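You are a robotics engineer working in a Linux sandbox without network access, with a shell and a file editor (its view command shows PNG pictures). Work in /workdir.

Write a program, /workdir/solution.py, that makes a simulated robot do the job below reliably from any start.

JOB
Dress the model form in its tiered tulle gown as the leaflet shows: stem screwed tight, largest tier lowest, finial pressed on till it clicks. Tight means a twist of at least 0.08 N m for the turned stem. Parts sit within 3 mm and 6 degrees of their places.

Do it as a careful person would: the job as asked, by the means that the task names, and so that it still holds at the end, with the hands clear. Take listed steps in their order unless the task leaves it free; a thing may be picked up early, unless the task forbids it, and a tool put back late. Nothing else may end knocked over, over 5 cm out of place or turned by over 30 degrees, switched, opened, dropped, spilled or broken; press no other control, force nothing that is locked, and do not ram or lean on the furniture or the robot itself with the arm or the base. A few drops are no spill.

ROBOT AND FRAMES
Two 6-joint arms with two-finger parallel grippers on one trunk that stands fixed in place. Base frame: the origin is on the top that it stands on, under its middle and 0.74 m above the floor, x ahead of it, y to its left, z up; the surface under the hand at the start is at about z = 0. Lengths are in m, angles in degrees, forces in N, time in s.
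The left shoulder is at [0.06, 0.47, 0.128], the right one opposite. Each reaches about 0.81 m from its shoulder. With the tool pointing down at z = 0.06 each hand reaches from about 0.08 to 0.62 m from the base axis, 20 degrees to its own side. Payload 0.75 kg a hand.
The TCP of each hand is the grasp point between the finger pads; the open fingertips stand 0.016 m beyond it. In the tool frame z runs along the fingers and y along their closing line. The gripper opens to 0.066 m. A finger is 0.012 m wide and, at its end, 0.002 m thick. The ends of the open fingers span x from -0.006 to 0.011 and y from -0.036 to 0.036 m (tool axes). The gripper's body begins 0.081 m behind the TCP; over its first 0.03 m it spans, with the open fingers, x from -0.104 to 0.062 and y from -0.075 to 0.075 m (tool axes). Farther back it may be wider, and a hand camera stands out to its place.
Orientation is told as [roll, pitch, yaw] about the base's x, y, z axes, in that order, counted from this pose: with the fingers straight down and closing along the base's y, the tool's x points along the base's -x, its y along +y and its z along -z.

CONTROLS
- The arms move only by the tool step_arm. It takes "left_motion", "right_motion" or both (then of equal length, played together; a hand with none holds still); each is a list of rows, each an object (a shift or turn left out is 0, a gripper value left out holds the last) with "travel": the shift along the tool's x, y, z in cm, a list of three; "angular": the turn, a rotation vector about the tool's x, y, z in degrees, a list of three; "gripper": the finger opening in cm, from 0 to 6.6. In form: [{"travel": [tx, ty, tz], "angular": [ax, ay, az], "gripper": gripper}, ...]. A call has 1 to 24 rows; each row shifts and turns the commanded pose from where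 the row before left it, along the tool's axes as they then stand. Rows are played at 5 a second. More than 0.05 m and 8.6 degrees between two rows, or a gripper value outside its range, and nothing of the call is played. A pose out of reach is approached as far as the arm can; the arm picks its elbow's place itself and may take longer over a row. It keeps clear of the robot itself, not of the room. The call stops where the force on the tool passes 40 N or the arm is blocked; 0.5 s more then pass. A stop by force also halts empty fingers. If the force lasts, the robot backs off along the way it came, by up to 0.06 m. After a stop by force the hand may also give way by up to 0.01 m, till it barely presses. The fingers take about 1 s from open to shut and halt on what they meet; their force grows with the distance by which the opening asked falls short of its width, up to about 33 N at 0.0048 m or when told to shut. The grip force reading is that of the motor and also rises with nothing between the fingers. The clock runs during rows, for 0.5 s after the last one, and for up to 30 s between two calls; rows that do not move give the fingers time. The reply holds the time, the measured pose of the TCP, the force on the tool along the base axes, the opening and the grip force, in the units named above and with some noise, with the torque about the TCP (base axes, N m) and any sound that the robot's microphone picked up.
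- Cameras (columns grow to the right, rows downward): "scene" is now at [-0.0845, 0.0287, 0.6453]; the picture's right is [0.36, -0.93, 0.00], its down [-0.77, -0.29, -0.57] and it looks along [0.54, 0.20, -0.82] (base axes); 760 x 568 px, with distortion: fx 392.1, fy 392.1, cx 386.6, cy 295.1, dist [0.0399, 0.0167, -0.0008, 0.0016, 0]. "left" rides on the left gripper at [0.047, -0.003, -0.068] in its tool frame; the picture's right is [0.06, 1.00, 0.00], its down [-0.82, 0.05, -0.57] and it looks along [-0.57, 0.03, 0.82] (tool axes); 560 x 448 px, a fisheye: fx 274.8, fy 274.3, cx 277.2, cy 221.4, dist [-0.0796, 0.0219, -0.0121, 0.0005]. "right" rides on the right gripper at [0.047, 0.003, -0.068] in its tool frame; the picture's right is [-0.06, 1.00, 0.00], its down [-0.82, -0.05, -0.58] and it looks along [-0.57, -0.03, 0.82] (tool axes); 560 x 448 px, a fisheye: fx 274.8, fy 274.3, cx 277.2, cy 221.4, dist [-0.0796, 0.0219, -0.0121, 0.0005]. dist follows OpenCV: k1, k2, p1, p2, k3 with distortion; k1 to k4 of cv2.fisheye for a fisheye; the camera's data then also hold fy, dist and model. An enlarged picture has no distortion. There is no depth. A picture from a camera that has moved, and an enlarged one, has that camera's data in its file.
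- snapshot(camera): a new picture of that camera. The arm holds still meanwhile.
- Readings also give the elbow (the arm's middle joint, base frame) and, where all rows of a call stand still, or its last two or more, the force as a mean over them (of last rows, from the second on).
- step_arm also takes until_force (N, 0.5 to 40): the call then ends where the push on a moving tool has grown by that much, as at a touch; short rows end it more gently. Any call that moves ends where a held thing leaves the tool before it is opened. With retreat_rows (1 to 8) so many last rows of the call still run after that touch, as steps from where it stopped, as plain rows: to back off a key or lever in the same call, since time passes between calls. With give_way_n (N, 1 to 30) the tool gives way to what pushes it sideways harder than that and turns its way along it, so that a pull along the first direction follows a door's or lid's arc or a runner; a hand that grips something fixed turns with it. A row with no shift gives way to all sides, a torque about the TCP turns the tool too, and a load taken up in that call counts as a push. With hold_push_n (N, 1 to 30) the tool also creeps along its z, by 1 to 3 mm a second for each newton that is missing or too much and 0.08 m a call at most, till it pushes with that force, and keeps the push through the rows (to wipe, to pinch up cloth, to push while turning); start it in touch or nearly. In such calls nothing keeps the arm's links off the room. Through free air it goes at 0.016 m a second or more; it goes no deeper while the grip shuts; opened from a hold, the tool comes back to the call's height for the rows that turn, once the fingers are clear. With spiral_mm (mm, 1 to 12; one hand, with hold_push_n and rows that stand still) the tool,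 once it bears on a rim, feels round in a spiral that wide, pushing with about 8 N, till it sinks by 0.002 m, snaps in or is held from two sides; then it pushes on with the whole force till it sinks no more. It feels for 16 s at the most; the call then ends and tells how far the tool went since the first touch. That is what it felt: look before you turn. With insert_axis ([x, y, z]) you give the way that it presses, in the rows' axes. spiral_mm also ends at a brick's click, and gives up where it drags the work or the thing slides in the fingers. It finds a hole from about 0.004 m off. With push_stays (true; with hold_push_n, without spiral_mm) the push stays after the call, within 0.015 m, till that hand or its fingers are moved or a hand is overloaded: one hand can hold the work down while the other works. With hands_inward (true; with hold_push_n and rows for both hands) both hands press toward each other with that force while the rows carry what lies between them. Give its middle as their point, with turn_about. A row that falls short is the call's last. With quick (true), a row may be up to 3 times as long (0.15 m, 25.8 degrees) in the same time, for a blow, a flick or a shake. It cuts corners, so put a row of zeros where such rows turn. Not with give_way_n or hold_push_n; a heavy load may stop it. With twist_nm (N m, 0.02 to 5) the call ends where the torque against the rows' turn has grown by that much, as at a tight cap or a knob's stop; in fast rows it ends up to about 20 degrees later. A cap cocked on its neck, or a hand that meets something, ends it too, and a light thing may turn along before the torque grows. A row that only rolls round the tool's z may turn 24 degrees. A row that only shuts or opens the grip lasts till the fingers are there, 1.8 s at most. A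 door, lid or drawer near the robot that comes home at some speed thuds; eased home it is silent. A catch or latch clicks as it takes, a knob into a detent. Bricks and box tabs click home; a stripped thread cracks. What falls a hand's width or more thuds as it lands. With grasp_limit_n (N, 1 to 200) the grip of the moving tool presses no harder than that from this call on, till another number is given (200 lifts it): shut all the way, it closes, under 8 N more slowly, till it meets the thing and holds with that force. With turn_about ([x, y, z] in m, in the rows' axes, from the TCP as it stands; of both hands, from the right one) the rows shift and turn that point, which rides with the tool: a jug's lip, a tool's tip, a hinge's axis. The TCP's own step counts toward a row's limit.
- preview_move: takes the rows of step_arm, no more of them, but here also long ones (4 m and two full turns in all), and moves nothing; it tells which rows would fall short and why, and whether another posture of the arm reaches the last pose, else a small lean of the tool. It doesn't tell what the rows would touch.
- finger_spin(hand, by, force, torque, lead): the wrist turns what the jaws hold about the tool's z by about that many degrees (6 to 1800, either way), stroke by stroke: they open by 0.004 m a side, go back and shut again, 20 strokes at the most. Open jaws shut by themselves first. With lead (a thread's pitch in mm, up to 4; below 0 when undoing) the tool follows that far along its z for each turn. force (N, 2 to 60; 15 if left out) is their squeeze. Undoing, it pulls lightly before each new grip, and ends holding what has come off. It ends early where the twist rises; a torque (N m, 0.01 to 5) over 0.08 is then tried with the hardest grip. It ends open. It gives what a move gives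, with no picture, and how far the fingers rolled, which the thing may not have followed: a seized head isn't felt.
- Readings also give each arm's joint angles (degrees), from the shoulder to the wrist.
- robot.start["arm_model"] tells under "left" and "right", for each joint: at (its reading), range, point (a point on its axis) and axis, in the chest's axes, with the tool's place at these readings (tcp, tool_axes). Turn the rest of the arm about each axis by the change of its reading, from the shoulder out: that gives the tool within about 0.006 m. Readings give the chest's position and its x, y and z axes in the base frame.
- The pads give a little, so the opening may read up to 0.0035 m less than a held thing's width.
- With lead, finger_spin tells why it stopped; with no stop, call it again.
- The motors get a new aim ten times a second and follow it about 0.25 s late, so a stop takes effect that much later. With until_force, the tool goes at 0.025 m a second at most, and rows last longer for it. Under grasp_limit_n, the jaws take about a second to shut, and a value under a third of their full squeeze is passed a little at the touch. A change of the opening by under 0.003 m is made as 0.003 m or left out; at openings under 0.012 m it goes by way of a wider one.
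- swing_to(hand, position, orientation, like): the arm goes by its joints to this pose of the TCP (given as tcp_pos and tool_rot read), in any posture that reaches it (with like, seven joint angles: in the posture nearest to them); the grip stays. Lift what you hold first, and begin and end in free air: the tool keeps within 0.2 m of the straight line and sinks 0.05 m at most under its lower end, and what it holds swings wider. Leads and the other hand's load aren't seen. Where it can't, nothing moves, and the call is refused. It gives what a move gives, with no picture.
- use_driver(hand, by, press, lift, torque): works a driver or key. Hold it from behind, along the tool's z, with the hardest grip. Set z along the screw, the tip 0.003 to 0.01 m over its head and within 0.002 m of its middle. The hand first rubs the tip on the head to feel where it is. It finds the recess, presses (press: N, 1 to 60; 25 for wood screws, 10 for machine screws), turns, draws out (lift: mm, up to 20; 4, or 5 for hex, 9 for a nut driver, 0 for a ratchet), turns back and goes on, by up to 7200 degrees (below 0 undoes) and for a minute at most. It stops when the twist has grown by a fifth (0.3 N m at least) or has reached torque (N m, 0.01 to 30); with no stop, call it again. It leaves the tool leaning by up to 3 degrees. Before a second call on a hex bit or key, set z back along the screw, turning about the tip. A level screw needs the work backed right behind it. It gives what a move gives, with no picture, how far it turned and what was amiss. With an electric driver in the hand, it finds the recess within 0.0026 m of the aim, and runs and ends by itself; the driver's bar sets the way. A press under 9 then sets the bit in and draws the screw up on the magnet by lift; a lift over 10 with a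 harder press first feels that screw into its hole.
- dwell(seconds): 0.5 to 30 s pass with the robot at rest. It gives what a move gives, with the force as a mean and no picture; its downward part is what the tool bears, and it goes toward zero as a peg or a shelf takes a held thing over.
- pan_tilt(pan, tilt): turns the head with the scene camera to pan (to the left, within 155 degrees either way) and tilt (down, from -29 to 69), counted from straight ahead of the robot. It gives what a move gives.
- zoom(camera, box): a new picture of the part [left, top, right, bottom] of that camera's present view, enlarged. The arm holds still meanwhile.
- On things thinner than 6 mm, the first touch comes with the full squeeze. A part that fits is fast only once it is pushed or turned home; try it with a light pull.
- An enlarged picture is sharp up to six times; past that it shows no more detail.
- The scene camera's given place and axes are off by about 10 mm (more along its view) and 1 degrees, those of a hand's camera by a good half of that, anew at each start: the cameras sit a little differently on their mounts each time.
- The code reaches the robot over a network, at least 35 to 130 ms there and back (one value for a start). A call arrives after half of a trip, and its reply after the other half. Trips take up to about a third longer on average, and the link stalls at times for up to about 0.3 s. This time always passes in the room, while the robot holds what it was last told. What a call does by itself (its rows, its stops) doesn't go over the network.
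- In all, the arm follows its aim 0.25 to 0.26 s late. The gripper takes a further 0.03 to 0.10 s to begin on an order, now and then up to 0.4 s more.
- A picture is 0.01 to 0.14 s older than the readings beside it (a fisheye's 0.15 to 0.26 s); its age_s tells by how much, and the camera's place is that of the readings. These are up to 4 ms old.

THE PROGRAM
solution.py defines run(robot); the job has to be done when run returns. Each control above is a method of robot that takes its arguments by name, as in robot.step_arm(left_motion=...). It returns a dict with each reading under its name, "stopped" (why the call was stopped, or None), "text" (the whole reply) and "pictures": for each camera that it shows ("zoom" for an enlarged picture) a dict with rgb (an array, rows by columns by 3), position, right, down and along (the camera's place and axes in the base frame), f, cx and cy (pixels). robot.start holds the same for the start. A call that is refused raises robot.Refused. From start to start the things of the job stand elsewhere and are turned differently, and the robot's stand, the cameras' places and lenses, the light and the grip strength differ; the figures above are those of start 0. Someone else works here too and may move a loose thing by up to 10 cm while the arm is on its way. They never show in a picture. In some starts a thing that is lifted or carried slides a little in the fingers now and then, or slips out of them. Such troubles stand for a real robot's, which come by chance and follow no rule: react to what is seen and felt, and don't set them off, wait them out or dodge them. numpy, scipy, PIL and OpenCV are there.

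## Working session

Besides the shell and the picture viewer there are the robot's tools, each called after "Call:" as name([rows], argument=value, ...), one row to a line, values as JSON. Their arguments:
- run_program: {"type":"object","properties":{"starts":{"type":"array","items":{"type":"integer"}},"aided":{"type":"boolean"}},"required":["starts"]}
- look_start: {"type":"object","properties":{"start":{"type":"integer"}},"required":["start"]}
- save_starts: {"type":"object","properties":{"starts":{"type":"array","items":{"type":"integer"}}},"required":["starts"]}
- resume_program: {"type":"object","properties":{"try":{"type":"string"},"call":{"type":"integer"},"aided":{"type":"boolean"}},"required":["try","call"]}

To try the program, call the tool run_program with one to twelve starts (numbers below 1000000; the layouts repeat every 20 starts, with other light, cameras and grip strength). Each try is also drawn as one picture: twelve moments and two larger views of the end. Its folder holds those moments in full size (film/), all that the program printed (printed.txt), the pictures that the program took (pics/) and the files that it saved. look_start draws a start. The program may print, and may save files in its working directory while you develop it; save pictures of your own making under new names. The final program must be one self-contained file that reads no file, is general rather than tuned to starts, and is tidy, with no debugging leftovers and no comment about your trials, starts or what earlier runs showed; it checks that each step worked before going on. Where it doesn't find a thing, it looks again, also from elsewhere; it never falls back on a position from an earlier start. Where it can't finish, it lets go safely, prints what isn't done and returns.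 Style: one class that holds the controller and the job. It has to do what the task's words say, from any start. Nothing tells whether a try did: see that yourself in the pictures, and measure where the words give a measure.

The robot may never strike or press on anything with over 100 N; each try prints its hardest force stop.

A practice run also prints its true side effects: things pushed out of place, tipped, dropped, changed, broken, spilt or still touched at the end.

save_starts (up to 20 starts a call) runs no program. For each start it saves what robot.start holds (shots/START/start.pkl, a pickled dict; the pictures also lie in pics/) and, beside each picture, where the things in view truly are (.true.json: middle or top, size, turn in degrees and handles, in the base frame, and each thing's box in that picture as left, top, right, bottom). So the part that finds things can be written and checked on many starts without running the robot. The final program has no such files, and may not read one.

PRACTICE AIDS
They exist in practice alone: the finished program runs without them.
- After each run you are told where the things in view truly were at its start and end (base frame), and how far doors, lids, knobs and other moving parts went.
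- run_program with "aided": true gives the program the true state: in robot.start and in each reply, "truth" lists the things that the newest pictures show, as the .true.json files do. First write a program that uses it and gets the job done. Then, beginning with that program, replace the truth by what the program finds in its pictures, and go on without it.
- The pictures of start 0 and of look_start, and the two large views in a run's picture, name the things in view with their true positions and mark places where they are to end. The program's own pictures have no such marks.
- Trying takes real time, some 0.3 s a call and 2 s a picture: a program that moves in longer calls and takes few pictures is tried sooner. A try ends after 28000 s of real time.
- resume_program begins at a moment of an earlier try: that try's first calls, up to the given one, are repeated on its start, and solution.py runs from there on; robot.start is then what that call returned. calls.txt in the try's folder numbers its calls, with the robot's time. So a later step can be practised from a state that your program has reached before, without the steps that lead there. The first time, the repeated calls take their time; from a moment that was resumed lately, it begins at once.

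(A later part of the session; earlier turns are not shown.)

```bash
cd /workdir; wc -l dev/src/*.py; cat dev/src/g_job.py
```

```text
  185 dev/src/a_head.py
  192 dev/src/b_geom.py
  188 dev/src/c_vision.py
   49 dev/src/d_colour.py
  447 dev/src/e_ctrl.py
  200 dev/src/f_find.py
  544 dev/src/g_job.py
    4 dev/src/z_run.py
 1809 total
    # ------------------------------------------------------------------------------ planning
    def holds(self, part, pivot, axis, cylinders, headroom=0.05, spare=0.006):
        """For each arm and slant, the best way to hold a part at a pose, and what it costs."""
        shape, axes = part.shape, approaches(part.shape, axis)
        tcp = np.array([grasp_point(shape, pivot, axis, grasp(shape, slant), ways)
                        for slant, ways in enumerate(axes)])
        lean = np.arctan2(-axes[..., 2, 0], -axes[..., 2, 2])
        opening = opening_for(shape.width / 1000)
        least, usual, greatest = np.radians(shape.leans)
        fits = (lean > least) & (lean < greatest) & (lowest_point(tcp, axes, opening) > -0.001)
        unusual = (lean - usual) ** 2 + 4 * abs(axes[..., 2, 1])
        unusual[ENDWISE:] += 2
        best = Record(pivot=pivot, axis=axis, cost=np.full((2, ENDWISE + 1), np.inf),
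                      axes=np.zeros((2, ENDWISE + 1, 3, 3)))
        for hand, (side, arm) in enumerate(self.arms.items()):
            low = self.joints_for(side, tcp, axes)
            high = self.joints_for(side, tcp + headroom * UP, axes)
            able = (fits & (joint_room(low) > 2 * DEG) & (joint_room(high) > 0)
                    & (base_distance(low) > 0.7 * BASE_ZONE))
            if not able.any():
                continue
            room = np.zeros(lean.shape)
            room[able] = self.clearance(side, low[able], hand_points(opening), cylinders)
            costs = (unusual + 3 * np.maximum(1 - room / 0.03, 0) ** 2
                     + posture_cost(low) + 0.3 * posture_cost(high)
                     + sum(np.exp(-4 * length(low - snag) ** 2) for snag in arm.snags))
            for slant, cost in enumerate(costs):
                for k in cost.argsort():
                    way = slant, k
                    if room[way] > spare and self.permitted(arm, tcp[way], axes[way]):
                        best.cost[hand, slant], best.axes[hand, slant] = cost[k], axes[way]
                        break
        return best

    def home(self, part):
        """Where a part's pivot belongs on the form."""
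        top = self.tower[-1] if self.tower else self.parts['foot']
        return np.r_[top.pivot[:2], (part.shape.base + part.shape.pivot) / 1000]

    def earlier(self, part):
        parts = list(self.parts.values())
        return parts[:parts.index(part)]

    def gown(self, part):
        """Cylinders around the form as it will be when a part's turn comes."""
        return [cylinder for other in self.earlier(part)
                for cylinder in hull_cylinders(other.shape, self.home(other), UP)]

    def form_holds(self, part, headroom):
        others = self.obstacles([part, *self.earlier(part)])
        goal = self.holds(part, self.home(part), UP, others, headroom)
        if part.name == 'stem':
            goal.cost[:, np.flatnonzero(SLANTS)] = np.inf
        elif part.name != 'finial':  # held aslant, a part hides the peg from the camera
            goal.cost[:, np.flatnonzero(SLANTS > 35 * DEG)] += 2
        return goal

    def free_spots(self, part, count=10):
        """Roomy places on the table, clear of where the gown will hang."""
        radius = max(part.shape.hull[0][0], part.shape.hull[-1][1] / 2) / 1000
        grid = np.mgrid[0.05:0.6:0.015, -0.3:0.7:0.015, 0:1].reshape(3, -1).T
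        gown = (*self.home(part)[:2], HEM + 0.02, 1)
        bases = [(x, y, 0.16, 1) for x, y, _ in SHOULDER.values()]
        room = gap(grid, [*self.obstacles([part]), gown, *bases])
        room = np.minimum(room, 0.02 - self.outside(grid))
        merit = np.minimum(room - radius, 0.06) - 0.02 * length(grid - part.pivot)
        merit[room - radius < 0.012] = -np.inf
        spots = []
        while len(spots) < count and merit.max() > -np.inf:
            spots.append(grid[merit.argmax()])
            merit[length(grid - spots[-1]) < 0.06] = -np.inf
        return spots

    def table_holds(self, part, tilt, over=0):
        """The holds of a part that rests with a tilt on the free spots, or so far over them."""
        cylinders = self.obstacles([part]) + self.gown(part)
        axes = euler('ZY', np.arange(8 if tilt else 1) * 45 * DEG, tilt)[..., 2]
        height = resting_height(part.shape, axes[0]) + over
        return [self.holds(part, spot + height * UP, axis, cylinders)
                for spot in self.free_spots(part) for axis in axes]

    def plan(self, part, to_form=True, detours=0):
        """The next move of a part: which hand takes it how, and how it puts it where. It goes by
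        way of the table where it has to be turned or handed on, less readily after detours."""
        def link(a, b):
            return (a.cost + b.cost).min() + 1.5

        shape = part.shape
        goal = self.form_holds(part, (shape.mouth + shape.slide) / 1000 + 0.025)
        around = self.obstacles([part, *(self.tower if self.over_form(part) else [])])
        for skew in SKEWS:
            here = self.holds(part, part.pivot, spin(skew * UP) @ part.axis, around, spare=0.003)
            for arm, costs in zip(self.arms.values(), here.cost):
                if arm.load:
                    here.cost[:] = np.inf
                    costs[arm.load.slant] = 0
            if here.cost.min() < np.inf:
                break
        routes = [(link(here, goal) if to_form else np.inf, goal)]
        if to_form and shape is OVERTURNED:
            routes = [(link(here, a), a) for a in self.table_holds(part, TIPPING, 0.015)]
        elif routes[0][0] > 3.5 + 2 * detours:
            standing = self.table_holds(part, 0)
            onward = [min([link(a, goal)] + [link(a, b) + link(b, goal) for b in standing])
                      for a in standing]
            routes += [(link(here, a) + rest, a) for a, rest in zip(standing, onward)]
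            if abs(part.axis[2]) < 0.95 and min(cost for cost, _ in routes) > 8 + 3 * detours:
                now = min(angle_between(part.axis, UP), TIPPING)
                tilt = min(np.radians(shape.tilts), key=lambda tilt: abs(tilt - now))
                lying = self.table_holds(part, tilt)
                routes += [(link(here, a) + min([link(a, goal)] + [
                    link(a, b) + rest for b, rest in zip(standing, onward)]), a) for a in lying]
        cost, there = min(routes, key=lambda route: route[0], default=(np.inf, None))
        if cost == np.inf:
            raise Setback(f'no hand can get at the {shape.label}')
        hand, slant = np.unravel_index((here.cost + there.cost).argmin(), here.cost.shape)
        return Record(side=list(self.arms)[hand], slant=slant, take=here.axes[hand, slant],
                      put=there.axes[hand, slant], pivot=there.pivot, axis=there.axis,
                      skew=spin(skew * UP), final=there is goal)

    def in_the_way(self, part):
        """Whether the gown would come down on a loose part, or keep the hands from it."""
        beside = length((hull_points(part.shape, part.pivot, part.axis) - self.home(part))[:, :2])
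        if beside.min() < HEM + 0.008:
            return part.name not in ('stem', 'cage', 'largest') and len(self.tower) < 4
        if beside.min() > 0.2:
            return False
        others = self.obstacles([part, *self.earlier(part)])
        now, later = (self.holds(part, part.pivot, part.axis, cylinders).cost.min()
                      for cylinders in (self.obstacles([part]), others + self.gown(part)))
        return later > max(3, now + 2)

    # ------------------------------------------------------------------------------ handling
    def squeeze(self, arm, opening, force=200):
        self.send(arm, [{'gripper': 100 * opening}, {'travel': [0, 0, 0]}], grasp_limit_n=force)

    def reach_for(self, arm, part, axes, grip):
        """Looks at a part from just above, and brings the open fingers round it."""
        shape, planned_axis, opening = part.shape, part.axis, opening_for(grip.width)
        tcp = grasp_point(shape, part.pivot, part.axis, grip, axes)
        self.travel(arm, self.joints_for(arm.side, tcp + 0.05 * UP, axes), grip=opening)
        fit = self.sight(arm.side, shape, part.pivot, part.axis, 0.015, 0.1)
        if not fit:
            part.lost, part.refuted = True, part.refuted[-2:] + [part.pivot]
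            raise Setback(f'the {shape.label} is not where it was')
        self.note(part, fit)
        axes = align(planned_axis, part.axis) @ axes
        tcp = grasp_point(shape, part.pivot, part.axis, grip, axes)
        tcp[2] += max(0.001 - lowest_point(tcp, axes, opening), 0)
        self.settle(arm, tcp + 0.025 * UP, axes, 0.003)
        self.settle(arm, tcp, axes, 0.0008)

    def pick(self, part, move):
        """Takes a part and lifts it. Gives the arm that holds it."""
        arm, grip = self.use(move.side), grasp(part.shape, move.slant)
        self.reach_for(arm, part, move.take, grip)
        self.squeeze(arm, 0, GRIP_FORCE)
        tcp, axes = self.tool_pose(arm.side)
        arm.load = Record(part=part, slant=move.slant, width=grip.width,
                          pivot=undo(axes, part.pivot - tcp),
                          axis=undo(axes, move.skew @ part.axis))
        part.mark = part.fit = None
        if self.shift(arm, 0.025 * UP, rest=2)[arm.side + '_mean force'][2] < -TOUCH:
            self.settle(arm, tcp, axes, 0.001)
            self.let_go(arm)
            raise Setback(f'the {part.shape.label} does not come free')
        self.check_load(arm)
        return arm

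    @staticmethod
    def holding(arm):
        return abs(arm.width - arm.load.width) < 0.006

    def check_load(self, arm):
        """Measures how a part lies in the fingers, as it may have slid or swung in them. Gives
        whether its outline shows there."""
        load, shape = arm.load, arm.load.part.shape
        if not self.holding(arm):
            raise Setback(f'the {shape.label} is not in the fingers')
        tcp, axes = self.tool_pose(arm.side)
        pivot, axis = tcp + axes @ load.pivot, axes @ load.axis
        swung = spin(np.arange(-60, 61, 12)[:, None] * DEG * axes[:, 1]) @ axis
        fit = (self.sight(arm.side, shape, pivot, axis, 0.008, 0.15)
               or self.sight(arm.side, shape, pivot, swung, 0.02, 0.15))
        if fit:
            pivot, seen_axis = self.seen_pose(fit)
            load.pivot = undo(axes, pivot - tcp)
            if load.part.name not in FLAT or angle_between(axis, seen_axis) > 6 * DEG:
                load.axis = undo(axes, seen_axis)
        return bool(fit)

    @staticmethod
    def carrying(load, pivot, axis, axes):
        """The tool's pose, with axes near these, that gives its load a pose."""
        axes = align(axes @ load.axis, axis) @ axes
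        return pivot - axes @ load.pivot, axes

    def let_go(self, arm):
        """Opens the fingers and draws them up."""
        tcp, axes = self.tool_pose(arm.side)
        load, arm.load = arm.load, None
        if load:
            load.part.pivot, load.part.axis = tcp + axes @ load.pivot, axes @ load.axis
        self.squeeze(arm, opening_for(max(arm.width, 0.02)))
        self.follow(arm, self.rise(arm.side, arm.joints, tcp[2] + 0.04)[1:], rest=2)

    def set_down(self, arm, move):
        """Puts the load on the table; as it hangs, if it has swung far in the fingers."""
        part, hanging = arm.load.part, move.put @ arm.load.axis
        if angle_between(hanging, move.axis) > 25 * DEG:
            move.axis, move.pivot[2] = hanging, resting_height(part.shape, hanging)
        tcp, axes = self.carrying(arm.load, move.pivot, move.axis, move.put)
        self.travel(arm, self.joints_for(arm.side, tcp + 0.03 * UP, axes))
        self.check_load(arm)
        tcp, axes = self.carrying(arm.load, move.pivot, move.axis, move.put)
        self.settle(arm, tcp + 0.004 * UP, axes, 0.002)
        over = self.tool_pose(arm.side)[0][2] - tcp[2]
        if over < 0.01:  # any higher, it has met something
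            self.shift(arm, -(over + 0.0015) * UP, rest=1)
        self.let_go(arm)
        fit = self.sight(arm.side, part.shape, part.pivot, move.axis, 0.015, 0.1)
        if not fit:
            part.lost = True
            raise Setback(f'the {part.shape.label} did not stay where it was put')
        self.note(part, fit)

    def to_stem(self, point, most=np.inf):
        """The level way from a point to the stem's axis, or so much of it."""
        way = (self.parts['stem'].pivot - point) * [1, 1, 0]
        return unit(way) * min(length(way), most)

    def lower(self, arm, tcp, axes, depth, play):
        """Lowers the load toward a pose, over a peg that begins depth higher and takes an offset
        of play, till it bears. Once on the peg, it uses its play so that the form rises straight.
        Gives the height that is then left, or None if nothing bears it."""
        load = arm.load
        inward = 0 if load.part.name in UNFASTENED else self.to_stem(self.home(load.part), 0.001)
        mouth = on_axis(load.part.shape, load.pivot, load.axis, load.part.shape.mouth)
        home, free, bearing, corrections = tcp + axes @ mouth, 1.0, 0, 4
        for _ in range(30):
            now, now_axes = self.tool_pose(arm.side)
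            miss = now + now_axes @ mouth - home
            over = miss[2] - depth
            if bearing > (0 if miss[2] < 0.002 or over > -0.001 else 1):
                return miss[2]
            if miss[2] < -0.005:
                return None
            step, aside = np.clip(0.5 * over, 0.0025, 0.03), 0
            if 0.001 < over < 0.005 and length(miss[:2]) > play and corrections:
                step, corrections = 0.0003, corrections - 1
            elif over < -0.004:
                step, aside = np.clip(miss[2] + 0.001, 0.002, 0.006), 1.5 * inward
            path = self.line(arm, tcp + aside + (miss[2] - step) * UP, axes)
            push = self.follow(arm, path, rest=2)[arm.side + '_mean force'][2]
            if over - step > 0.004:
                free = np.clip(push, free, 4)
            bearing = bearing + 1 if push > free + 4.5 else 0
        raise Setback(f'the {load.part.shape.label} does not go down')

    def measure_peg(self, part, move):
        """Has the hand that is to fetch a part look at the peg first, as the part will hide it."""
        arm, below = self.use(move.side), self.tower[-1]
        tcp = grasp_point(part.shape, move.pivot, UP, grasp(part.shape), move.put)
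        self.travel(arm, self.joints_for(arm.side, tcp + 0.04 * UP, move.put), grip=WIDE_OPEN)
        fit = self.sight(arm.side, below.shape, below.pivot, UP, 0.012)
        if fit:
            below.mark = None
            self.note(below, fit)

    def slide_on(self, arm, move):
        """Slides the load over the peg on top of the form."""
        part, below = arm.load.part, self.tower[-1]
        depth, play = part.shape.slide / 1000, 0.0008 if part.name in UNFASTENED else 0.0012
        tcp, axes = self.carrying(arm.load, self.home(part), UP, move.put)
        hover = (depth + part.shape.mouth / 1000 + 0.03) * UP
        self.travel(arm, self.joints_for(arm.side, tcp + hover, axes))
        for attempt in range(10):
            if not self.check_load(arm):
                break
            if part.shape.mouth == 0:
                fit = self.sight(arm.side, WORN[below.name], below.pivot, UP, 0.006)
                if fit and fit.power > (0.36 if below.name in FLAT else 0.45):
                    below.mark = None if attempt else below.mark
                    self.note(below, fit)
                elif below.name == 'foot' and not fit:
                    break
            spiral = 0.7 * play * attempt ** 0.5 if attempt > 2 else 0
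            aside = spiral * euler('ZY', 2.4 * attempt, 0)[:, 0]
            tcp, axes = self.carrying(arm.load, self.home(part) + aside, UP, move.put)
            left = self.lower(arm, tcp, axes, depth, play)
            if left is not None and left < depth - 0.0035:  # it may have slid in the fingers
                return
            self.follow(arm, self.line(arm, tcp + (depth + 0.03) * UP, axes), rest=2)
            if left is None:
                break
        raise Setback(f'the {part.shape.label} does not go onto the {below.shape.label}')

    # ------------------------------------------------------------------------------ fastening
    def take_on_form(self, part, grip):
        """Brings the handiest open fingers round a part that is on the form. Gives their arm."""
        holds = self.form_holds(part, 0.075)
        if holds.cost.min() == np.inf:
            raise Setback(f'no hand can get at the {part.shape.label} on the form')
        hand, slant = np.unravel_index(holds.cost.argmin(), holds.cost.shape)
        arm = self.use(list(self.arms)[hand])
        self.reach_for(arm, part, align(UP, part.axis) @ holds.axes[hand, slant], grip)
        return arm

    def roll(self, arm, angle, lead=0):
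        """Turns the wrist to an angle, along a thread. Gives the twist that it then feels."""
        turn = angle - arm.aim[5]
        sink, count = lead * turn / (2 * np.pi), int(abs(turn) / (23.5 * DEG)) + 1
        reply = self.send(arm, [{'travel': [0, 0, 100 * sink]},
                                *[{'angular': [0, 0, turn / DEG / count]}] * count])
        tcp, axes, _, _ = arm_chain(np.r_[arm.aim[:5], angle])
        arm.aim = arm_joints(tcp + sink * axes[:, 2], axes)
        return reply[arm.side + '_ft_torque'][2]

    def roll_range(self, arm):
        """Between which angles a wrist can turn freely where it is."""
        angles = np.arange(-140, 141, 10) * DEG
        postures = np.c_[np.tile(arm.joints[:5], (len(angles), 1)), angles]
        room = self.clearance(arm.side, postures, hand_points(0.045), self.obstacles(
            [self.parts['foot'], self.parts['stem']]))
        tight = angles[(room < 0.008) | (joint_room(postures) < -2 * DEG)]
        return (tight[tight < arm.joints[5]].max(initial=-150 * DEG) + 10 * DEG,
                tight[tight > arm.joints[5]].min(initial=150 * DEG) - 10 * DEG)

    def stroke(self, arm, end):
        """Turns the gripped stem on, bearing on it lightly. Gives whether it has got tight."""
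        sag, strains = arm.sag, []
        self.shift(arm, -0.003 * UP)
        # Strained any more often, the stem would roll out of fingers that slip.
        while arm.aim[5] < end - 4 * DEG and len(strains) < 3 and max(strains, default=0) < FIRM:
            angle = min(arm.aim[5] + (8 if strains else 18) * DEG, end)
            twists = [self.roll(arm, angle, THREAD_LEAD)]
            while len(twists) < 5 and np.mean(twists) > 0.7 * TIGHT:
                twists.append(self.robot.dwell(seconds=0.5)[arm.side + '_ft_torque'][2])
            if len(twists) == 5:
                strains.append(np.mean(twists))
        arm.sag = sag
        self.shift(arm, 0.0003 * UP)
        return max(strains, default=0) > TIGHT

    def screw(self, part):
        """Turns the stem down, stroke by stroke, till it is tight."""
        arm = self.take_on_form(part, grasp(part.shape))
        first, last = self.roll_range(arm)
        for _ in range(int(2000 * DEG / max(last - first, 60 * DEG))):
            self.roll(arm, first)
            fit = self.sight(arm.side, part.shape, part.pivot, UP, 0.006)
            centre = self.seen_pose(fit)[0] if fit else part.pivot
            _, axes = self.tool_pose(arm.side)
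            self.settle(arm, np.r_[centre[:2], self.home(part)[2] + 0.002 + PINCH],
                        align(axes[:, 2], -UP) @ axes, 0.0008)
            self.squeeze(arm, 0)
            if abs(arm.width - part.shape.width / 1000) > 0.005:
                raise Setback('the stem is not in the fingers')
            if self.stroke(arm, last):
                self.let_go(arm)
                self.look_after(arm, part)
                return
            self.squeeze(arm, opening_for(arm.width))
        raise Setback('the stem does not get tight')

    def take_knob(self, part):
        """Grips the finial by its knob, over its shoulder. Gives the arm and the tool's pose."""
        arm = self.take_on_form(part, FINIAL_KNOB)
        self.squeeze(arm, 0)
        if arm.width < 0.007:
            raise Setback('the finial is not in the fingers')
        return arm, *self.tool_pose(arm.side)

    def press(self, part):
        """Pushes the finial down till it clicks."""
        arm, tcp, axes = self.take_knob(part)
        for _ in range(40):
            sunk = tcp[2] - self.tool_pose(arm.side)[0][2]
            reply = self.follow(arm, self.line(arm, tcp - (sunk + 0.002) * UP, axes), rest=2)
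            if self.clicked or sunk > 0.01 or reply[arm.side + '_mean force'][2] > 36:
                break
        for _ in range(8):
            reply = self.follow(arm, self.line(arm, tcp + 0.001 * UP, axes), rest=2)
            if reply[arm.side + '_mean force'][2] < 8:
                break
        self.let_go(arm)
        if not self.clicked:
            raise Setback('the finial does not click')
        self.look_after(arm, part)

    def straighten(self, part):
        """Eases the finial over the stem, if the parts between have shifted in their play."""
        for _ in range(3):
            if length(self.to_stem(part.pivot)) < 0.0018:
                return
            arm, tcp, axes = self.take_knob(part)
            self.settle(arm, tcp + self.to_stem(part.pivot, 0.003), axes, 0.0006)
            self.let_go(arm)
            self.look_after(arm, part)

    # ------------------------------------------------------------------------------ the job
    def sits(self, part, fit, rise=0):
        """Whether a sighting shows a part on its peg and no more than rise over its place."""
        pivot, axis = self.seen_pose(fit)
        eye, _ = self.camera_pose(fit.camera, fit.reading)
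        ray, miss = unit(pivot - eye), pivot - self.home(part)
        miss = miss - ray * np.clip((miss - rise * UP) @ ray, -0.0015, 0.0015)
        return (length(miss[:2]) < 0.005 and -0.003 < miss[2] < rise + 0.002
                and angle_between(axis, UP) < (8 if part.name in FLAT else 5) * DEG)

    def look_after(self, arm, part):
        """Measures a part that a hand has just left on the form."""
        fit = self.sight(arm.side, WORN[part.name], self.home(part), UP, 0.01)
        if not fit or not self.sits(part, fit, UNFASTENED.get(part.name, 0)):
            fit = self.look_on_form(part)
        if not fit:
            part.lost = True
            raise Setback(f'the {part.shape.label} did not stay on the form')
        self.note(part, fit)

    def put_on(self, part):
        """Brings a part onto the form, unless it is there already, and fastens it."""
        rise = UNFASTENED.get(part.name, 0)
        if not (part.fit and self.sits(part, part.fit, rise)):
            for detours in range(5):
                move = self.plan(part, detours=detours)
                if move.final and part.shape.mouth and not self.over_form(part):
                    self.measure_peg(part, move)
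                arm = self.pick(part, move)
                if move.final:
                    break
                self.set_down(arm, move)
            else:
                raise Setback(f'the {part.shape.label} does not get to the form')
            self.clicked = False
            self.slide_on(arm, move)
            self.let_go(arm)
            self.look_after(arm, part)
        if part.name == 'stem' and self.sits(part, part.fit, rise):
            self.screw(part)
        elif part.name == 'finial' and self.sits(part, part.fit, rise):
            self.press(part)
            self.straighten(part)
        if not self.sits(part, part.fit):
            raise Setback(f'the {part.shape.label} does not sit in its place')
        self.tower.append(part)
        self.note(part, part.fit)

    def put_aside(self, part):
        """Moves a part away from the form, if there is room for it yet."""
        try:
            move = self.plan(part, to_form=False)
        except Setback:
            return
        self.set_down(self.pick(part, move), move)

    def prepare(self):
        """Finds the parts and calibrates the arms on them."""
        for arm in self.arms.values():
            if arm.joints[2] < JOINT_LOW[2]:  # an arm that is nearly straight follows rows badly
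                self.swing(arm, PARKED[arm.side])
        self.park_both()
        if self.area is None:
            self.read(self.robot.pan_tilt(pan=20, tilt=57))
            self.lenses['scene'] = self.robot.snapshot(camera='scene')['pictures']['scene']
            self.search_by_head()
            if len(self.lost_parts()) > 4:
                raise Setback('too few of the parts are in sight')
            self.ground = self.covered()
            self.area = ConvexHull(self.ground)
        for side in ('right', 'left'):
            if not self.arms[side].calibrated:
                self.calibrate_arm(self.use(side))
                self.check_table()

    def covered(self):
        """Points of the table that outline the parts."""
        return np.vstack([hull_points(part.shape, part.pivot, part.axis)[:, :2]
                          for part in self.parts.values() if not part.lost])

    def next_part(self):
        return list(self.parts.values())[len(self.tower)]

    def step(self):
        """Makes sure of where everything is, and does the leaflet's next step."""
        if not all(arm.calibrated for arm in self.arms.values()):
            self.prepare()
        for part in self.lost_parts():
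            self.right_skirt(part)
        self.park_both()
        self.check_form()
        self.check_table()
        part = self.next_part()
        if part.name == 'foot':
            self.search_by_hand(part)
            self.tower.append(part)
            return
        for other in self.lost_parts():
            self.search_by_hand(other)
        self.area = ConvexHull(np.vstack([self.ground, self.covered()]))
        for other in list(self.parts.values())[len(self.tower) + 1:]:
            if len(self.tower) > 1 and self.in_the_way(other):
                self.put_aside(other)
        self.put_on(part)

    def free_hands(self):
        """Sets down what the hands still hold, opens them and takes them out of the way."""
        self.read(self.robot.dwell(seconds=0.5))
        for arm in self.arms.values():
            if self.from_parked(arm) > 4 * DEG:
                arm.snags.append(arm.joints)
            if arm.adrift:
                self.swing(arm, arm.joints + arm.sag)
            if arm.load and self.holding(arm):
                self.set_down(arm, self.plan(arm.load.part, to_form=False))
            elif arm.load:
                part, arm.load = arm.load.part, None
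                part.lost, part.pivot = True, self.tool_pose(arm.side)[0]
            if arm.width < 0.04:
                self.squeeze(arm, 0.045)
        self.park_both()

    def attempt(self, action):
        """Whether an action goes through without a setback."""
        try:
            action()
        except (Setback, self.robot.Refused) as trouble:
            print(f'Setback: {trouble}')
            return False
        return True

    def dress(self):
        """Does the job. After a setback it frees its hands, looks round and tries again, but only
        so often without getting any further."""
        most, stalled, free = 0, 0, True
        while len(self.tower) < len(self.parts) and stalled < 24:
            free = self.attempt(self.step if free else self.free_hands)
            stalled = 0 if len(self.tower) > most else stalled + 1
            most = max(most, len(self.tower))
        for _ in range(4):
            if self.attempt(self.free_hands):
                break
        missing = [part.shape.label for part in self.parts.values() if part not in self.tower]
        print('Not done: ' + ', '.join(missing) if missing else 'The form is dressed.')
```

```bash
cd /workdir; cat dev/src/f_find.py; cat dev/src/d_colour.py
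```

```text
    # ------------------------------------------------------------------------------ finding
    def survey(self, camera, points, radius):
        """Wide views round these points, with their colours told apart."""
        views = list(filter(None, (self.view(camera, point, radius) for point in points)))
        for view in views:
            view.colours = colour_shares(view)
        return views

    def hidden(self, eye, point, but=()):
        """Whether a point lies in or, seen from the eye, behind a part or an arm's base."""
        ray = point + np.linspace(0, 0.6, 40)[:, None] * (eye - point)
        return gap(ray, self.obstacles(but)[1:]).min() < -0.003

    def likely_places(self, view, part, tilt):
        """Rows (likeness, pivot, axis) of where a view suggests that a part rests with a tilt."""
        shape, rows = part.shape, [np.zeros((0, 7))]
        radius = int(shape.hull[0][0] / 1000 * view.f * -view.axes[2, 2] / view.place[2]) + 1
        near, far = (cv2.blur(view.colours[shape.colours[0]], (k * radius,) * 2) for k in (2, 4))
        step = max(2, radius // 8)
        spots = np.argwhere((near - far)[::step, ::step] > 0.1 / len(shape.colours) ** 3) * step
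        rays = np.c_[(spots[:, ::-1] - view.centre) / view.f, np.ones(len(spots))] @ view.axes.T
        rays = rays[rays[:, 2] < -0.3]
        for axis in euler('ZY', np.arange(16 if tilt else 1) * 22.5 * DEG, tilt * DEG)[..., 2]:
            offset = middle_of(shape, np.zeros(3), axis)
            pivots = self.land(part, view.place, rays, self.level(part, axis) + offset[2]) - offset
            pivots = pivots[(abs(pivots - TABLE_MIDDLE)[:, :2] < TABLE_REACH).all(1)][:30000]
            if len(pivots):
                score = likeness(view, shape, pivots, axis)
                rows.append(np.c_[score, pivots, np.tile(axis, (len(pivots), 1))][score > 0.15])
        return np.vstack(rows)

    def guesses(self, views, part, tilt):
        """Places at which both the colours and the outline of a part show in the views."""
        shape, guesses = part.shape, []
        fan = spin(np.arange(-21, 22, 7)[:, None] * DEG * UP) if tilt else np.eye(3)
        reach = 0.022 if part.name == 'bodice' else 0.005 + shape.hull[0][0] / 5000
        rows = np.vstack([self.likely_places(view, part, tilt) for view in views])
        for _ in range(20 if tilt else 8):
            if len(rows) == 0:
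                break
            pivot, axis = rows[rows[:, 0].argmax(), 1:].reshape(2, 3)
            alike = length(rows[:, 1:4] - pivot) < 0.008 + shape.hull[0][0] / 1200
            rows = rows[~alike | (rows[:, 4:] @ axis < 0.85)]
            middle = middle_of(shape, pivot, axis)
            view = min(views, key=lambda view: abs(
                pixels(view, (middle - view.place) @ view.axes) / view.size - 0.5).max())
            fit = (not self.hidden(view.place, middle)
                   and self.fit_in(view, shape, pivot, fan @ axis, reach, 0.2 if tilt else 0.03))
            if not fit or fit.power < 0.36:
                continue
            pivot, axis = self.resting_pose(part, fit)
            look = ruff_shape(view, pivot) if part.name == 'ruff' else shape
            like = likeness(view, look, pivot, axis)[0]
            refuted = any(length(pivot - place) < 0.02 for place in part.refuted)
            if like > 0.22 and not (refuted and view.camera == 'scene'):
                merit = like ** 2 * fit.power ** 3 * (1 if tilt == shape.tilts[0] else 0.6)
                guesses.append(Record(part=part, shape=look, fit=fit, merit=merit,
                                      offset=middle_of(shape, pivot, axis) - view.place))
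        return guesses

    def identify(self, views, parts):
        """Shares out the things in the views among these parts, and looks at each closely."""
        for view in views:
            view.place, view.axes = self.camera_pose(view.camera, view.reading)
        guesses = [guess for part in parts for tilt in part.shape.tilts if views
                   for guess in self.guesses(views, part, tilt)]
        things, scores, chosen = [], np.zeros((len(parts), len(guesses))), {}
        for guess in sorted(guesses, key=lambda guess: -guess.merit):
            near = [k for k, ray in enumerate(things) if length(np.cross(ray, guess.offset)) < 0.03]
            if not near:
                things.append(unit(guess.offset))
            cell = parts.index(guess.part), near[0] if near else len(things) - 1
            if cell not in chosen:
                scores[cell], chosen[cell] = guess.merit, guess
        for cell in zip(*linear_sum_assignment(scores, maximize=True)):
            if cell in chosen:
                part, fit = chosen[cell].part, chosen[cell].fit
                part.shape = chosen[cell].shape
                fit = self.sight(fit.camera, part.shape, *self.resting_pose(part, fit), 0.004)
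                if fit:
                    self.note(part, fit)

    def lost_parts(self):
        return [part for part in self.parts.values() if part.lost]

    def search_by_head(self):
        if self.lost_parts():
            self.park_both()
            tiles = [np.array([x, y, 0.03]) for x in (0.15, 0.4) for y in (-0.1, 0.18, 0.46)]
            views = self.survey('scene', tiles, 0.2)
            if not self.sightings:  # the foot's size tells how far the table is
                self.identify(views, [self.parts['foot']])
            self.identify(views, self.lost_parts())

    def look_from(self, point, distance, variant=0):
        """Takes a hand's camera to an easy viewpoint of a point. Gives its arm, or None."""
        options = []
        for arm in self.arms.values():
            joints = self.viewpoints(arm, point, distance)
            if len(joints):
                costs = posture_cost(joints) + 0.1 * length(joints - arm.joints)
                eyes, _ = self.camera_pose(arm.side, joints)
                options += [(cost, arm.side, posture) for cost, posture, eye
                            in zip(costs, joints, eyes) if not self.hidden(eye, point + 0.02 * UP)]
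        if not options:
            return None
        options.sort(key=lambda option: option[0])
        _, side, posture = options[7 * variant % len(options)]
        self.travel(self.use(side), posture, grip=WIDE_OPEN)
        return self.arms[side]

    def search_by_hand(self, part):
        """Looks for a part where it was, then where the head can't see, then all over."""
        eye, _ = self.camera_pose('scene')
        grid = np.mgrid[0.08:0.53:0.04, -0.24:0.63:0.04, 0.02:1].reshape(3, -1).T
        grid = grid[gap(grid, self.obstacles()) > 0.015]
        urgency = np.array([self.hidden(eye, spot) for spot in grid]) - length(grid - part.pivot)
        spot = part.pivot * [1, 1, 0] + 0.02 * UP
        while part.lost and len(grid):
            arm = self.look_from(spot, 0.16)
            if arm:
                self.identify(self.survey(arm.side, [spot], 0.14), self.lost_parts())
            unseen = length(grid - spot) > (0.085 if arm else 0.01)
            grid, urgency = grid[unseen], urgency[unseen]
            spot = grid[urgency.argmax()] if len(grid) else None
        if part.lost:
            raise Setback(f'the {part.shape.label} is nowhere to be seen')

    def check_table(self):
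        """Looks whether the loose parts are where they were, and seeks those that aren't."""
        self.park_both()
        view, = self.survey('scene', [TABLE_MIDDLE], 0.42)
        for part in self.parts.values():
            shape, pivot, axis = part.shape, part.pivot, part.axis
            if (not part.lost and part not in self.tower
                    and not self.hidden(view.place, middle_of(shape, pivot, axis), [part])
                    and likeness(view, shape, pivot, axis)[0] < 0.45):
                part.lost = not self.sight('scene', shape, pivot, axis, 0.004)
        self.search_by_head()

    def look_on_form(self, part):
        """Seeks a part at its place on the form with a hand's camera."""
        for variant in range(2):
            arm = self.look_from(self.home(part) + 0.01 * UP, 0.07, variant)
            fit = arm and self.sight(arm.side, WORN[part.name], self.home(part), UP, 0.02, 0.2)
            if fit and fit.power > 0.36 and self.seen_pose(fit)[0][2] > self.home(part)[2] - 0.004:
                return fit
        return None

    def over_form(self, part):
        return bool(self.tower) and length((part.pivot - self.home(part))[:2]) < 0.03

    def miss(self, fit, place):
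        return length(self.seen_pose(fit)[0] - place)

    def askew(self, part, fit):
        """Whether a sighting shows a skirt (the cage or a tier) that is tilted."""
        return bool(fit and part.shape.mouth) and self.seen_pose(fit)[1][2] < np.cos(4 * DEG)

    def right_skirt(self, part):
        """Stands a lost skirt on the table, if it hangs on the form or leans where it fell."""
        if not (self.tower and part.shape.mouth):
            return
        top = self.tower[-1].pivot
        axes = euler('ZY', np.arange(24) * 45 * DEG, np.repeat([10, 24, 38], 8) * DEG)[..., 2]
        for spot in (top + 0.03 * UP, np.r_[part.pivot[:2], self.level(part, UP)]):
            self.park_both()
            view = self.view('scene', spot, 0.12)
            fit = view and self.fit_in(view, part.shape, spot, axes, 0.08, 0.2)
            if not self.askew(part, fit) or fit.power < 0.33:
                continue
            pivot, axis = self.seen_pose(fit)
            arm = self.look_from(pivot, 0.08)
            fit = arm and self.sight(arm.side, part.shape, pivot, axis, 0.03, 0.2)
            if self.askew(part, fit) and fit.power > 0.45 and self.miss(fit, top) > 0.012:
                self.note(part, fit)
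                self.put_aside(part)
                return

    def check_form(self):
        """Measures the top of the form afresh. A part that is gone from there counts as lost."""
        part = self.next_part()
        if self.tower and (part.lost or self.over_form(part)):
            fit = self.look_on_form(part)
            part.lost = not fit
            if fit:
                self.note(part, fit)
                if part.name != 'stem':  # any other part hides the one under it
                    return
        while self.tower:
            top = self.tower[-1]
            fit = self.sight('scene', WORN[top.name], top.pivot, UP, 0.008)
            if not fit or self.askew(top, fit) or self.miss(fit, top.pivot) > 0.012:
                fit = self.look_on_form(top)
            if fit and not self.askew(top, fit):
                self.note(top, fit)
                return
            self.tower.pop().lost = True
            self.right_skirt(top)

# ---------------------------------------------------------------------------------- colours
def colour_shares(view):
    """For each of the colours, a map of how surely the pixels of a view have it."""
    tone = cv2.GaussianBlur(view.tone, (0, 0), 0.8)
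    wooden = tone[tone[..., 0] - tone[..., 2] > 0.22]
    tone -= np.median(wooden, 0) if len(wooden) else 0
    red, green, blue = np.moveaxis(tone, 2, 0)
    looks = np.dstack([tone.mean(2), red - green, blue - green])
    near = {name: np.exp(-0.5 * length((looks - middle) / spread) ** 2).astype('f4')
            for name, (middle, spread) in COLOURS.items()}
    total = sum(near.values()) + 0.02
    return {name: share / total for name, share in near.items()}


def likeness(view, shape, pivots, axis):
    """For each pivot, by how much a part's silhouette holds more of the part's colours than the
    band around it does."""
    colour = sum(view.colours[name] for name in shape.colours)
    colour = cv2.GaussianBlur(colour, (0, 0), shape.hull[0][0] / 25)
    ways = euler('ZY', np.arange(20) * 18 * DEG, 0)[:, :2, 0].astype('f4')
    pivots = (np.atleast_2d(pivots) - view.place) @ view.axes
    body = pivots[:, None] + ring_points(shape, shape.body, axis, 20) @ view.axes
    body = pixels(view, body).astype('f4')
    rim = np.take_along_axis(body, (ways @ body.swapaxes(1, 2)).argmax(2)[..., None], 1)
    middle, margin = rim.mean(1, keepdims=True), ways * view.f / pivots[:, 2, None, None]
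    inside = np.hstack([middle + share * (rim - middle) for share in (0.45, 0.72, 0.92)])
    outside = np.hstack([middle + 1.04 * (rim - middle) + far * margin for far in (0.001, 0.005)])
    held, spilt = (cv2.remap(colour, spots.astype('f4'), None, cv2.INTER_LINEAR).mean(1)
                   for spots in (inside, outside))
    return np.where(((outside > 0) & (outside < view.size)).all((1, 2)), held - spilt, 0)


def ruff_shape(view, pivot):
    """Which way up the ruff lies, told by where its frill shows round its collar."""
    upright, overturned = (likeness(view, shape, pivot, UP)[0]
                           for shape in (SHAPES['ruff'], OVERTURNED))
    return OVERTURNED if overturned > upright + 0.1 else SHAPES['ruff']


def lightness_agrees(view, shape, fit):
    """Whether a fitted part is as dark or as pale as it should be, if its shape has probes."""
    tones = []
    for ring in getattr(shape, 'probes', ()):
        points = fit.pivot + ring_points(shape, [ring], fit.axis, 24)
        spots = pixels(view, points[length(points).argsort()[:12]]).astype('f4')
        tones.append(np.median(cv2.remap(view.tone, spots[None], None, cv2.INTER_LINEAR)))
    return not tones or (tones[0] < tones[1] - 0.55) == ('black' in shape.colours)
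```

```bash
cd /workdir; cat dev/src/a_head.py; ls runs/068_start319/fits | grep -E "^11[2-5]" ; ls runs/068_start319/states | tr '\n' ' '
```

```text
"""Dresses the model form in its tiered tulle gown.

The head camera finds the parts, the hand cameras measure them by fitting their outlines, and the
same measurements calibrate both arms. Lengths are in m and angles in radians, except in the table
of parts, which is in mm.
"""
from types import SimpleNamespace as Record

import cv2
import numpy as np
from scipy.optimize import linear_sum_assignment
from scipy.spatial import ConvexHull
from scipy.spatial.transform import Rotation

DEG = np.pi / 180
UP = np.array([0.0, 0.0, 1.0])

# ---------------------------------------------------------------------------------- the robot
SHOULDER = {'left': np.array([0.06, 0.47, 0.128]), 'right': np.array([0.06, -0.47, 0.128])}
UPPER_ARM = np.array([0.05955, 0.0, 0.3])
FOREARM = 0.3
HAND = 0.2
PINCH = 0.015  # the fingers taper, so they hold this far beyond the TCP
WIDE_OPEN = 0.066
GRIP_FORCE = 22
TOUCH = 9  # a force that friction in the joints doesn't explain
BASE_ZONE = 0.235  # nearer to an arm's base than this, the robot may bar its gripper
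LEAD = np.array([0.6, 6, 1.5, 0.6, 0.6, 0.6])  # how fast a command runs ahead to take up friction
TOOL_DOWN = np.diag([-1.0, 1.0, -1.0])
JOINT_LOW = np.array([-150, -95, 34, -165, 12, -168]) * DEG
JOINT_HIGH = np.array([150, 66, 174, 165, 122, 168]) * DEG
PARKED = {'left': np.array([8, -25, 105, 0, 100, 0]) * DEG,
          'right': np.array([-3, -20, 105, 0, 95, 0]) * DEG}
LEANS = np.array([-38, -30, -20, -10, 0, 10, 20, 30, 40, 52])
SLANTS = np.unique([LEANS - 90, LEANS, LEANS + 90]) * DEG  # of the fingers against a part's axis
ENDWISE = len(SLANTS)  # one more way to hold a short part that lies: by its two ends
SKEWS = np.array([0, 15, -15, 30, -30]) * DEG  # the closing fingers turn a lying part so far
# Upright cylinders (x, y, radius, top) around the head's pole and the bases of the arms.
BODY = [(0.0, 0.0, 0.055, 0.8)] + [
    (x, y, radius, top) for x, y, _ in SHOULDER.values()
    for radius, top in ((0.108, 0.01), (0.088, 0.035), (0.072, 0.08), (0.05, 0.17))]
# How far off the robot may be. A hand: six joint zeros, then shift and turn of the arm's base
# and of the camera on its mount. The left base defines the frame that everything is kept in.
DOUBT = {
    'left': np.r_[0, .3, .3, 4, 3, 3, 0, 0, .7, .2, .2, 0, 6, 6, 6, .4, .4, .4],
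    'right': np.r_[2, .3, .3, 4, 3, 3, 10, 10, .7, .2, .2, 0, 6, 6, 6, .4, .4, .4],
    'scene': np.r_[np.zeros(12), 15, 15, 20, 1.5, 1.5, 1.5]}
DOUBT_UNITS = np.repeat([DEG, DEG, 0.001, DEG, 0.001, DEG], 3)


# ---------------------------------------------------------------------------------- the parts
# The least, usual and greatest lean of the fingers (degrees), with play for a misjudged tilt.
NARROW, MEDIUM, WIDE = (-43, 0, 15), (-43, 10, 57), (-54, 10, 84)


def peg(z):
    return [(6, z, 'rs'), (6, z + 10, 'rs'), (4, z + 12, 'r'), (0, z + 12, '')]


def tier(label, radius, top, base):
    drop = top - 16
    return Record(
        label=label, pivot=top - 2, ball=26, rings=[(16.33, top - 15.2)],
        profile=[(0, 0, ''), (radius, 0, ''), (15.92, drop, 's'), (15.92, top - 0.8, 'rs'),
                 (15.14, top, 'r')] + peg(top),
        body=[(radius + 2, 0), (0.93 * radius, 0.35 * drop), (0.74 * radius, 0.62 * drop),
              (0.5 * radius, 0.84 * drop), (16, top)], colours=['black'], tilts=[0],
        hull=[(radius, 0.35 * drop), (0.9 * radius, 0.62 * drop), (0.7 * radius, 0.84 * drop),
              (0.46 * radius, drop), (16, top + 12)],
        grip=top - 9, width=32, leans=MEDIUM, mouth=top - 22, base=base, slide=12)


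# In the order of the leaflet. Heights count from a part's bottom.
# profile: (radius, height, marks) from the bottom up; 'r' marks a rim that shows as an edge and
#   's' a side, up to the next row, that shows in silhouette. rings: thin bright lines.
# pivot, ball: height of the point that tells its position, and radius of a close look round it.
# body: (radius, height) round what has its colours. tilts: how it can rest, the usual way first.
# hull: (radius, top) of cylinders that enclose it. grip, width, leans: how it is held.
# mouth: where its hole begins. slide: how far that goes over the peg below it.
# base: the height of its bottom over the table when it is on the form.
SHAPES = {
    'foot': Record(
        label='foot', pivot=16, ball=62, rings=[],
        profile=[(0, 0, ''), (53.9, 0, 'rs'), (53.9, 10, 'rs'), (48.1, 16, ''), (3.5, 20, 's'),
                 (3.5, 31.8, 'rs'), (2.9, 32.4, 'r'), (0, 32.4, '')],
        body=[(54, 0), (54, 10), (48, 16)], colours=['black'], tilts=[0],
        hull=[(54, 20), (4, 33)], grip=25, width=7, leans=MEDIUM, mouth=0, base=0, slide=0),
    'stem': Record(
        label='turned stem', pivot=26, ball=33, rings=[],
        profile=[(0, 8, ''), (4.05, 8, ''), (4.05, 0, 'r'), (12.75, 0, 'rs'), (13.6, 1.1, 'rs'),
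                 (13.6, 12.1, 's'), (11.9, 15.4, 'rs'), (13.6, 18, 's'), (13.6, 38.9, 'rs'),
                 (12.75, 40, 'r')] + peg(40),
        body=[(13.6, 0), (13.6, 40)], colours=['brown'], tilts=[90, 0],
        hull=[(14, 52)], grip=26, width=27, leans=MEDIUM, mouth=0, base=20, slide=12.5),
    'cage': Record(
        label='hoop cage', pivot=60, ball=26, rings=[],
        profile=[(0, 42, ''), (16.1, 42, 's'), (16.1, 63.2, 'rs'), (15.3, 64, 'r')] + peg(64),
        body=[(56, 0), (48, 18), (34, 32), (16, 64)], colours=['pale'], tilts=[0],
        hull=[(56, 18), (48, 32), (34, 46), (16, 76)],
        grip=55, width=32, leans=MEDIUM, mouth=40, base=20, slide=12),
    'largest': tier('largest tier', 80, 100, 6),
    'large': tier('large tier', 75, 80, 48),
    'medium': tier('medium tier', 64, 67, 83),
    'small': tier('small tier', 51, 53, 119),
    'sash': Record(
        label='satin sash', pivot=14, ball=26, rings=[(17.1, 0.9), (17.1, 14.7)],
        profile=[(0, 0, ''), (17.05, 0, 's'), (17.05, 15, 's'), (16.05, 16, 'r')] + peg(16),
        body=[(17, 0), (17, 16)], colours=['purple'], tilts=[0, 90, 134],
        hull=[(17, 28)], grip=8, width=34, leans=MEDIUM, mouth=0, base=172, slide=12),
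    'bodice': Record(
        label='bodice', pivot=66, ball=48, rings=[],
        profile=[(0, 12, ''), (6.3, 12, ''), (6.3, 0, 'r'), (15.5, 0, 'r'), (22, 42, ''),
                 (12, 52, 's'), (12, 52.9, 'r'), (7.5, 52.9, 'rs'), (7.5, 71, 'rs'),
                 (6.25, 72.1, 'r'), (2.93, 72.1, 'rs'), (2.93, 79.05, 'rs'), (2, 80, 'r'),
                 (0, 80, '')],
        body=[(16, 0), (22, 42), (7.5, 71), (3, 80)], colours=['purple', 'pale'],
        tilts=[0, 79, 110], hull=[(26, 50), (8, 80)],
        grip=61, width=15, leans=WIDE, mouth=0, base=188, slide=12),
    'ruff': Record(
        label='neck ruff', pivot=7, ball=22, rings=[],
        profile=[(7.88, 0, 'rs'), (27, 0, ''), (12.05, 3.5, 'rs'), (12.05, 11, 'r'),
                 (7.88, 11, 'r'), (7.88, 0, '')],
        body=[(28, 0), (12, 11)], colours=['black'], tilts=[0],
        hull=[(29, 4), (12, 11)], grip=7.5, width=24, leans=NARROW, mouth=0, base=240.7, slide=19),
    'choker': Record(
        label='pearl choker', pivot=4, ball=20, rings=[],
        profile=[(7.9, 0, 'rs'), (11.6, 0, ''), (11.6, 5, ''), (9.65, 8.1, 'r'), (7.9, 8.1, 'r'),
                 (7.9, 0, '')],
        body=[(11.5, 2), (11.5, 6), (9.5, 0)], colours=['pale'], tilts=[0],
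        hull=[(12, 8)], grip=3.5, width=23, leans=NARROW, mouth=0, base=251.3, slide=8.7),
    'finial': Record(
        label='finial', pivot=13, ball=21, rings=[],
        profile=[(0, 8, ''), (3.28, 8, ''), (3.28, 0, 'r'), (9.44, 0, 'rs'), (9.88, 1.1, 's'),
                 (9.88, 12, 'rs'), (4.9, 15, 'rs'), (4.9, 16, 'rs'), (7.41, 20, 'rs'),
                 (4.9, 24.5, 'r'), (0, 26, '')],
        body=[(10, 0), (10, 12), (7.4, 20), (4.9, 24.5)], colours=['brown'], tilts=[90, 0],
        hull=[(10, 26)], grip=7.5, width=20, leans=MEDIUM, mouth=0, base=260, slide=8)}
# How parts look in their places. From near by, the foot's gold line shows, and the neck and its
# pin show through ruff and choker. probes: a ring on the part and one on the pale neck, whose
# lightness tells that the part is there.
IN_PLACE = {
    'foot': dict(
        profile=[(0, 0, ''), (53.9, 0, 'rs'), (53.9, 10, 'rs'), (48.1, 15.2, ''), (0, 20, '')],
        rings=[(46.85, 15.6)]),
    'ruff': dict(
        profile=[(0, 0, ''), (27, 0, ''), (12.1, 3.2, 'rs'), (12.1, 11, 'r'), (7.88, 11, 'r'),
                 (7.5, 11, 's'), (7.5, 18.1, 'rs'), (6.25, 19.2, 'r'), (2.9, 19.2, 'rs'),
                 (2.9, 26.1, 'rs'), (2, 27.1, 'r'), (0, 27.1, '')],
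        probes=[(12, 6.5), (5, 19.2)]),
    'choker': dict(
        profile=[(0, -11, ''), (27, -11, ''), (12.15, -7.5, 'rs'), (12.15, 0.5, 'r'),
                 (11.6, 0.6, ''), (11.6, 5, ''), (9.62, 8.1, 'r'), (7.8, 8.1, 'r'), (6.25, 8.7, ''),
                 (2.88, 8.7, 'rs'), (2.88, 15.6, 'rs'), (2, 16.66, 'r'), (0, 16.66, '')],
        probes=[(11.3, 2), (5, 8.7)])}
WORN = {name: Record(**{**vars(shape), **IN_PLACE.get(name, {})}) for name, shape in SHAPES.items()}
# The bodice isn't round, but it lies on its front or back and then shows its full width.
LYING = {'bodice': Record(**{**vars(SHAPES['bodice']), 'profile': [
    *SHAPES['bodice'].profile[:3], (16, 0, 'rs'), (18.2, 10, 's'), (21.1, 20, 's'), (23.8, 30, 's'),
    (26.2, 41, ''), *SHAPES['bodice'].profile[5:]]})}
# The ruff with its frill on top. Let go on its edge with the tilt TIPPING, it tips right side up.
OVERTURNED = Record(**{**vars(SHAPES['ruff']), **dict(
    body=[(12, 0), (28, 9)], hull=[(29, 11)], grip=7.5, width=55, leans=WIDE)})
TIPPING = 110 * DEG
FLAT = ('ruff', 'choker')
UNFASTENED = {'stem': 0.0045, 'finial': 0.0015}  # how high these stand till screwed or pressed
FINIAL_KNOB = Record(height=24, width=0.02, beyond=0.008)  # a grasp that clears its shoulder
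FOOT_TOP = 0.0175
HEM = 0.08
THREAD_LEAD = 0.0015
TIGHT, FIRM = 0.135, 0.18  # the least and the wanted twist as read (N m); 0.025 of it is friction
# Middle and spread of lightness, red over green and blue over green (logarithms), against wood.
COLOURS = {'wood': ((0, 0, 0), (0.25, 0.04, 0.05)),
           'shade': ((-0.35, -0.03, 0.05), (0.2, 0.035, 0.05)),
           'black': ((-0.42, -0.18, 0.245), (0.3, 0.05, 0.06)),
           'brown': ((-0.42, 0.09, 0.04), (0.22, 0.055, 0.08)),
           'pale': ((0.4, -0.12, 0.12), (0.25, 0.05, 0.06)),
           'purple': ((-0.1, 0.08, 0.65), (0.35, 0.11, 0.17))}
# The stretch of table that is searched: its middle and half its size.
TABLE_MIDDLE, TABLE_REACH = np.array([0.28, 0.18, 0.02]), np.array([0.28, 0.5])


class Setback(Exception):
    """A step did not work out."""


1123_left_ruff.jpg
1123_left_ruff.pkl
1123_left_ruff.raw.webp
1126_scene_ruff.jpg
1126_scene_ruff.pkl
1126_scene_ruff.raw.webp
1127_scene_survey.jpg
1127_scene_survey.pkl
1131_left_choker.jpg
1131_left_choker.pkl
1131_left_choker.raw.webp
1136_left_choker.jpg
1136_left_choker.pkl
1136_left_choker.raw.webp
1146_left_choker.jpg
1146_left_choker.pkl
1146_left_choker.raw.webp
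1148_left_choker.jpg
1148_left_choker.pkl
1148_left_choker.raw.webp
1150_scene_survey.jpg
1150_scene_survey.pkl
1152_scene_choker.jpg
1152_scene_choker.pkl
1152_scene_choker.raw.webp
1154_left_choker.jpg
1154_left_choker.pkl
1154_left_choker.raw.webp
1156_left_choker.jpg
1156_left_choker.pkl
1156_left_choker.raw.webp
1158_scene_survey.jpg
1158_scene_survey.pkl
1.pkl 1086.pkl 1124.pkl 1144.pkl 1151.pkl 1326.pkl 325.pkl 602.pkl 711.pkl 772.pkl 79.pkl 792.pkl 849.pkl 882.pkl 916.pkl 947.pkl 975.pkl 
```

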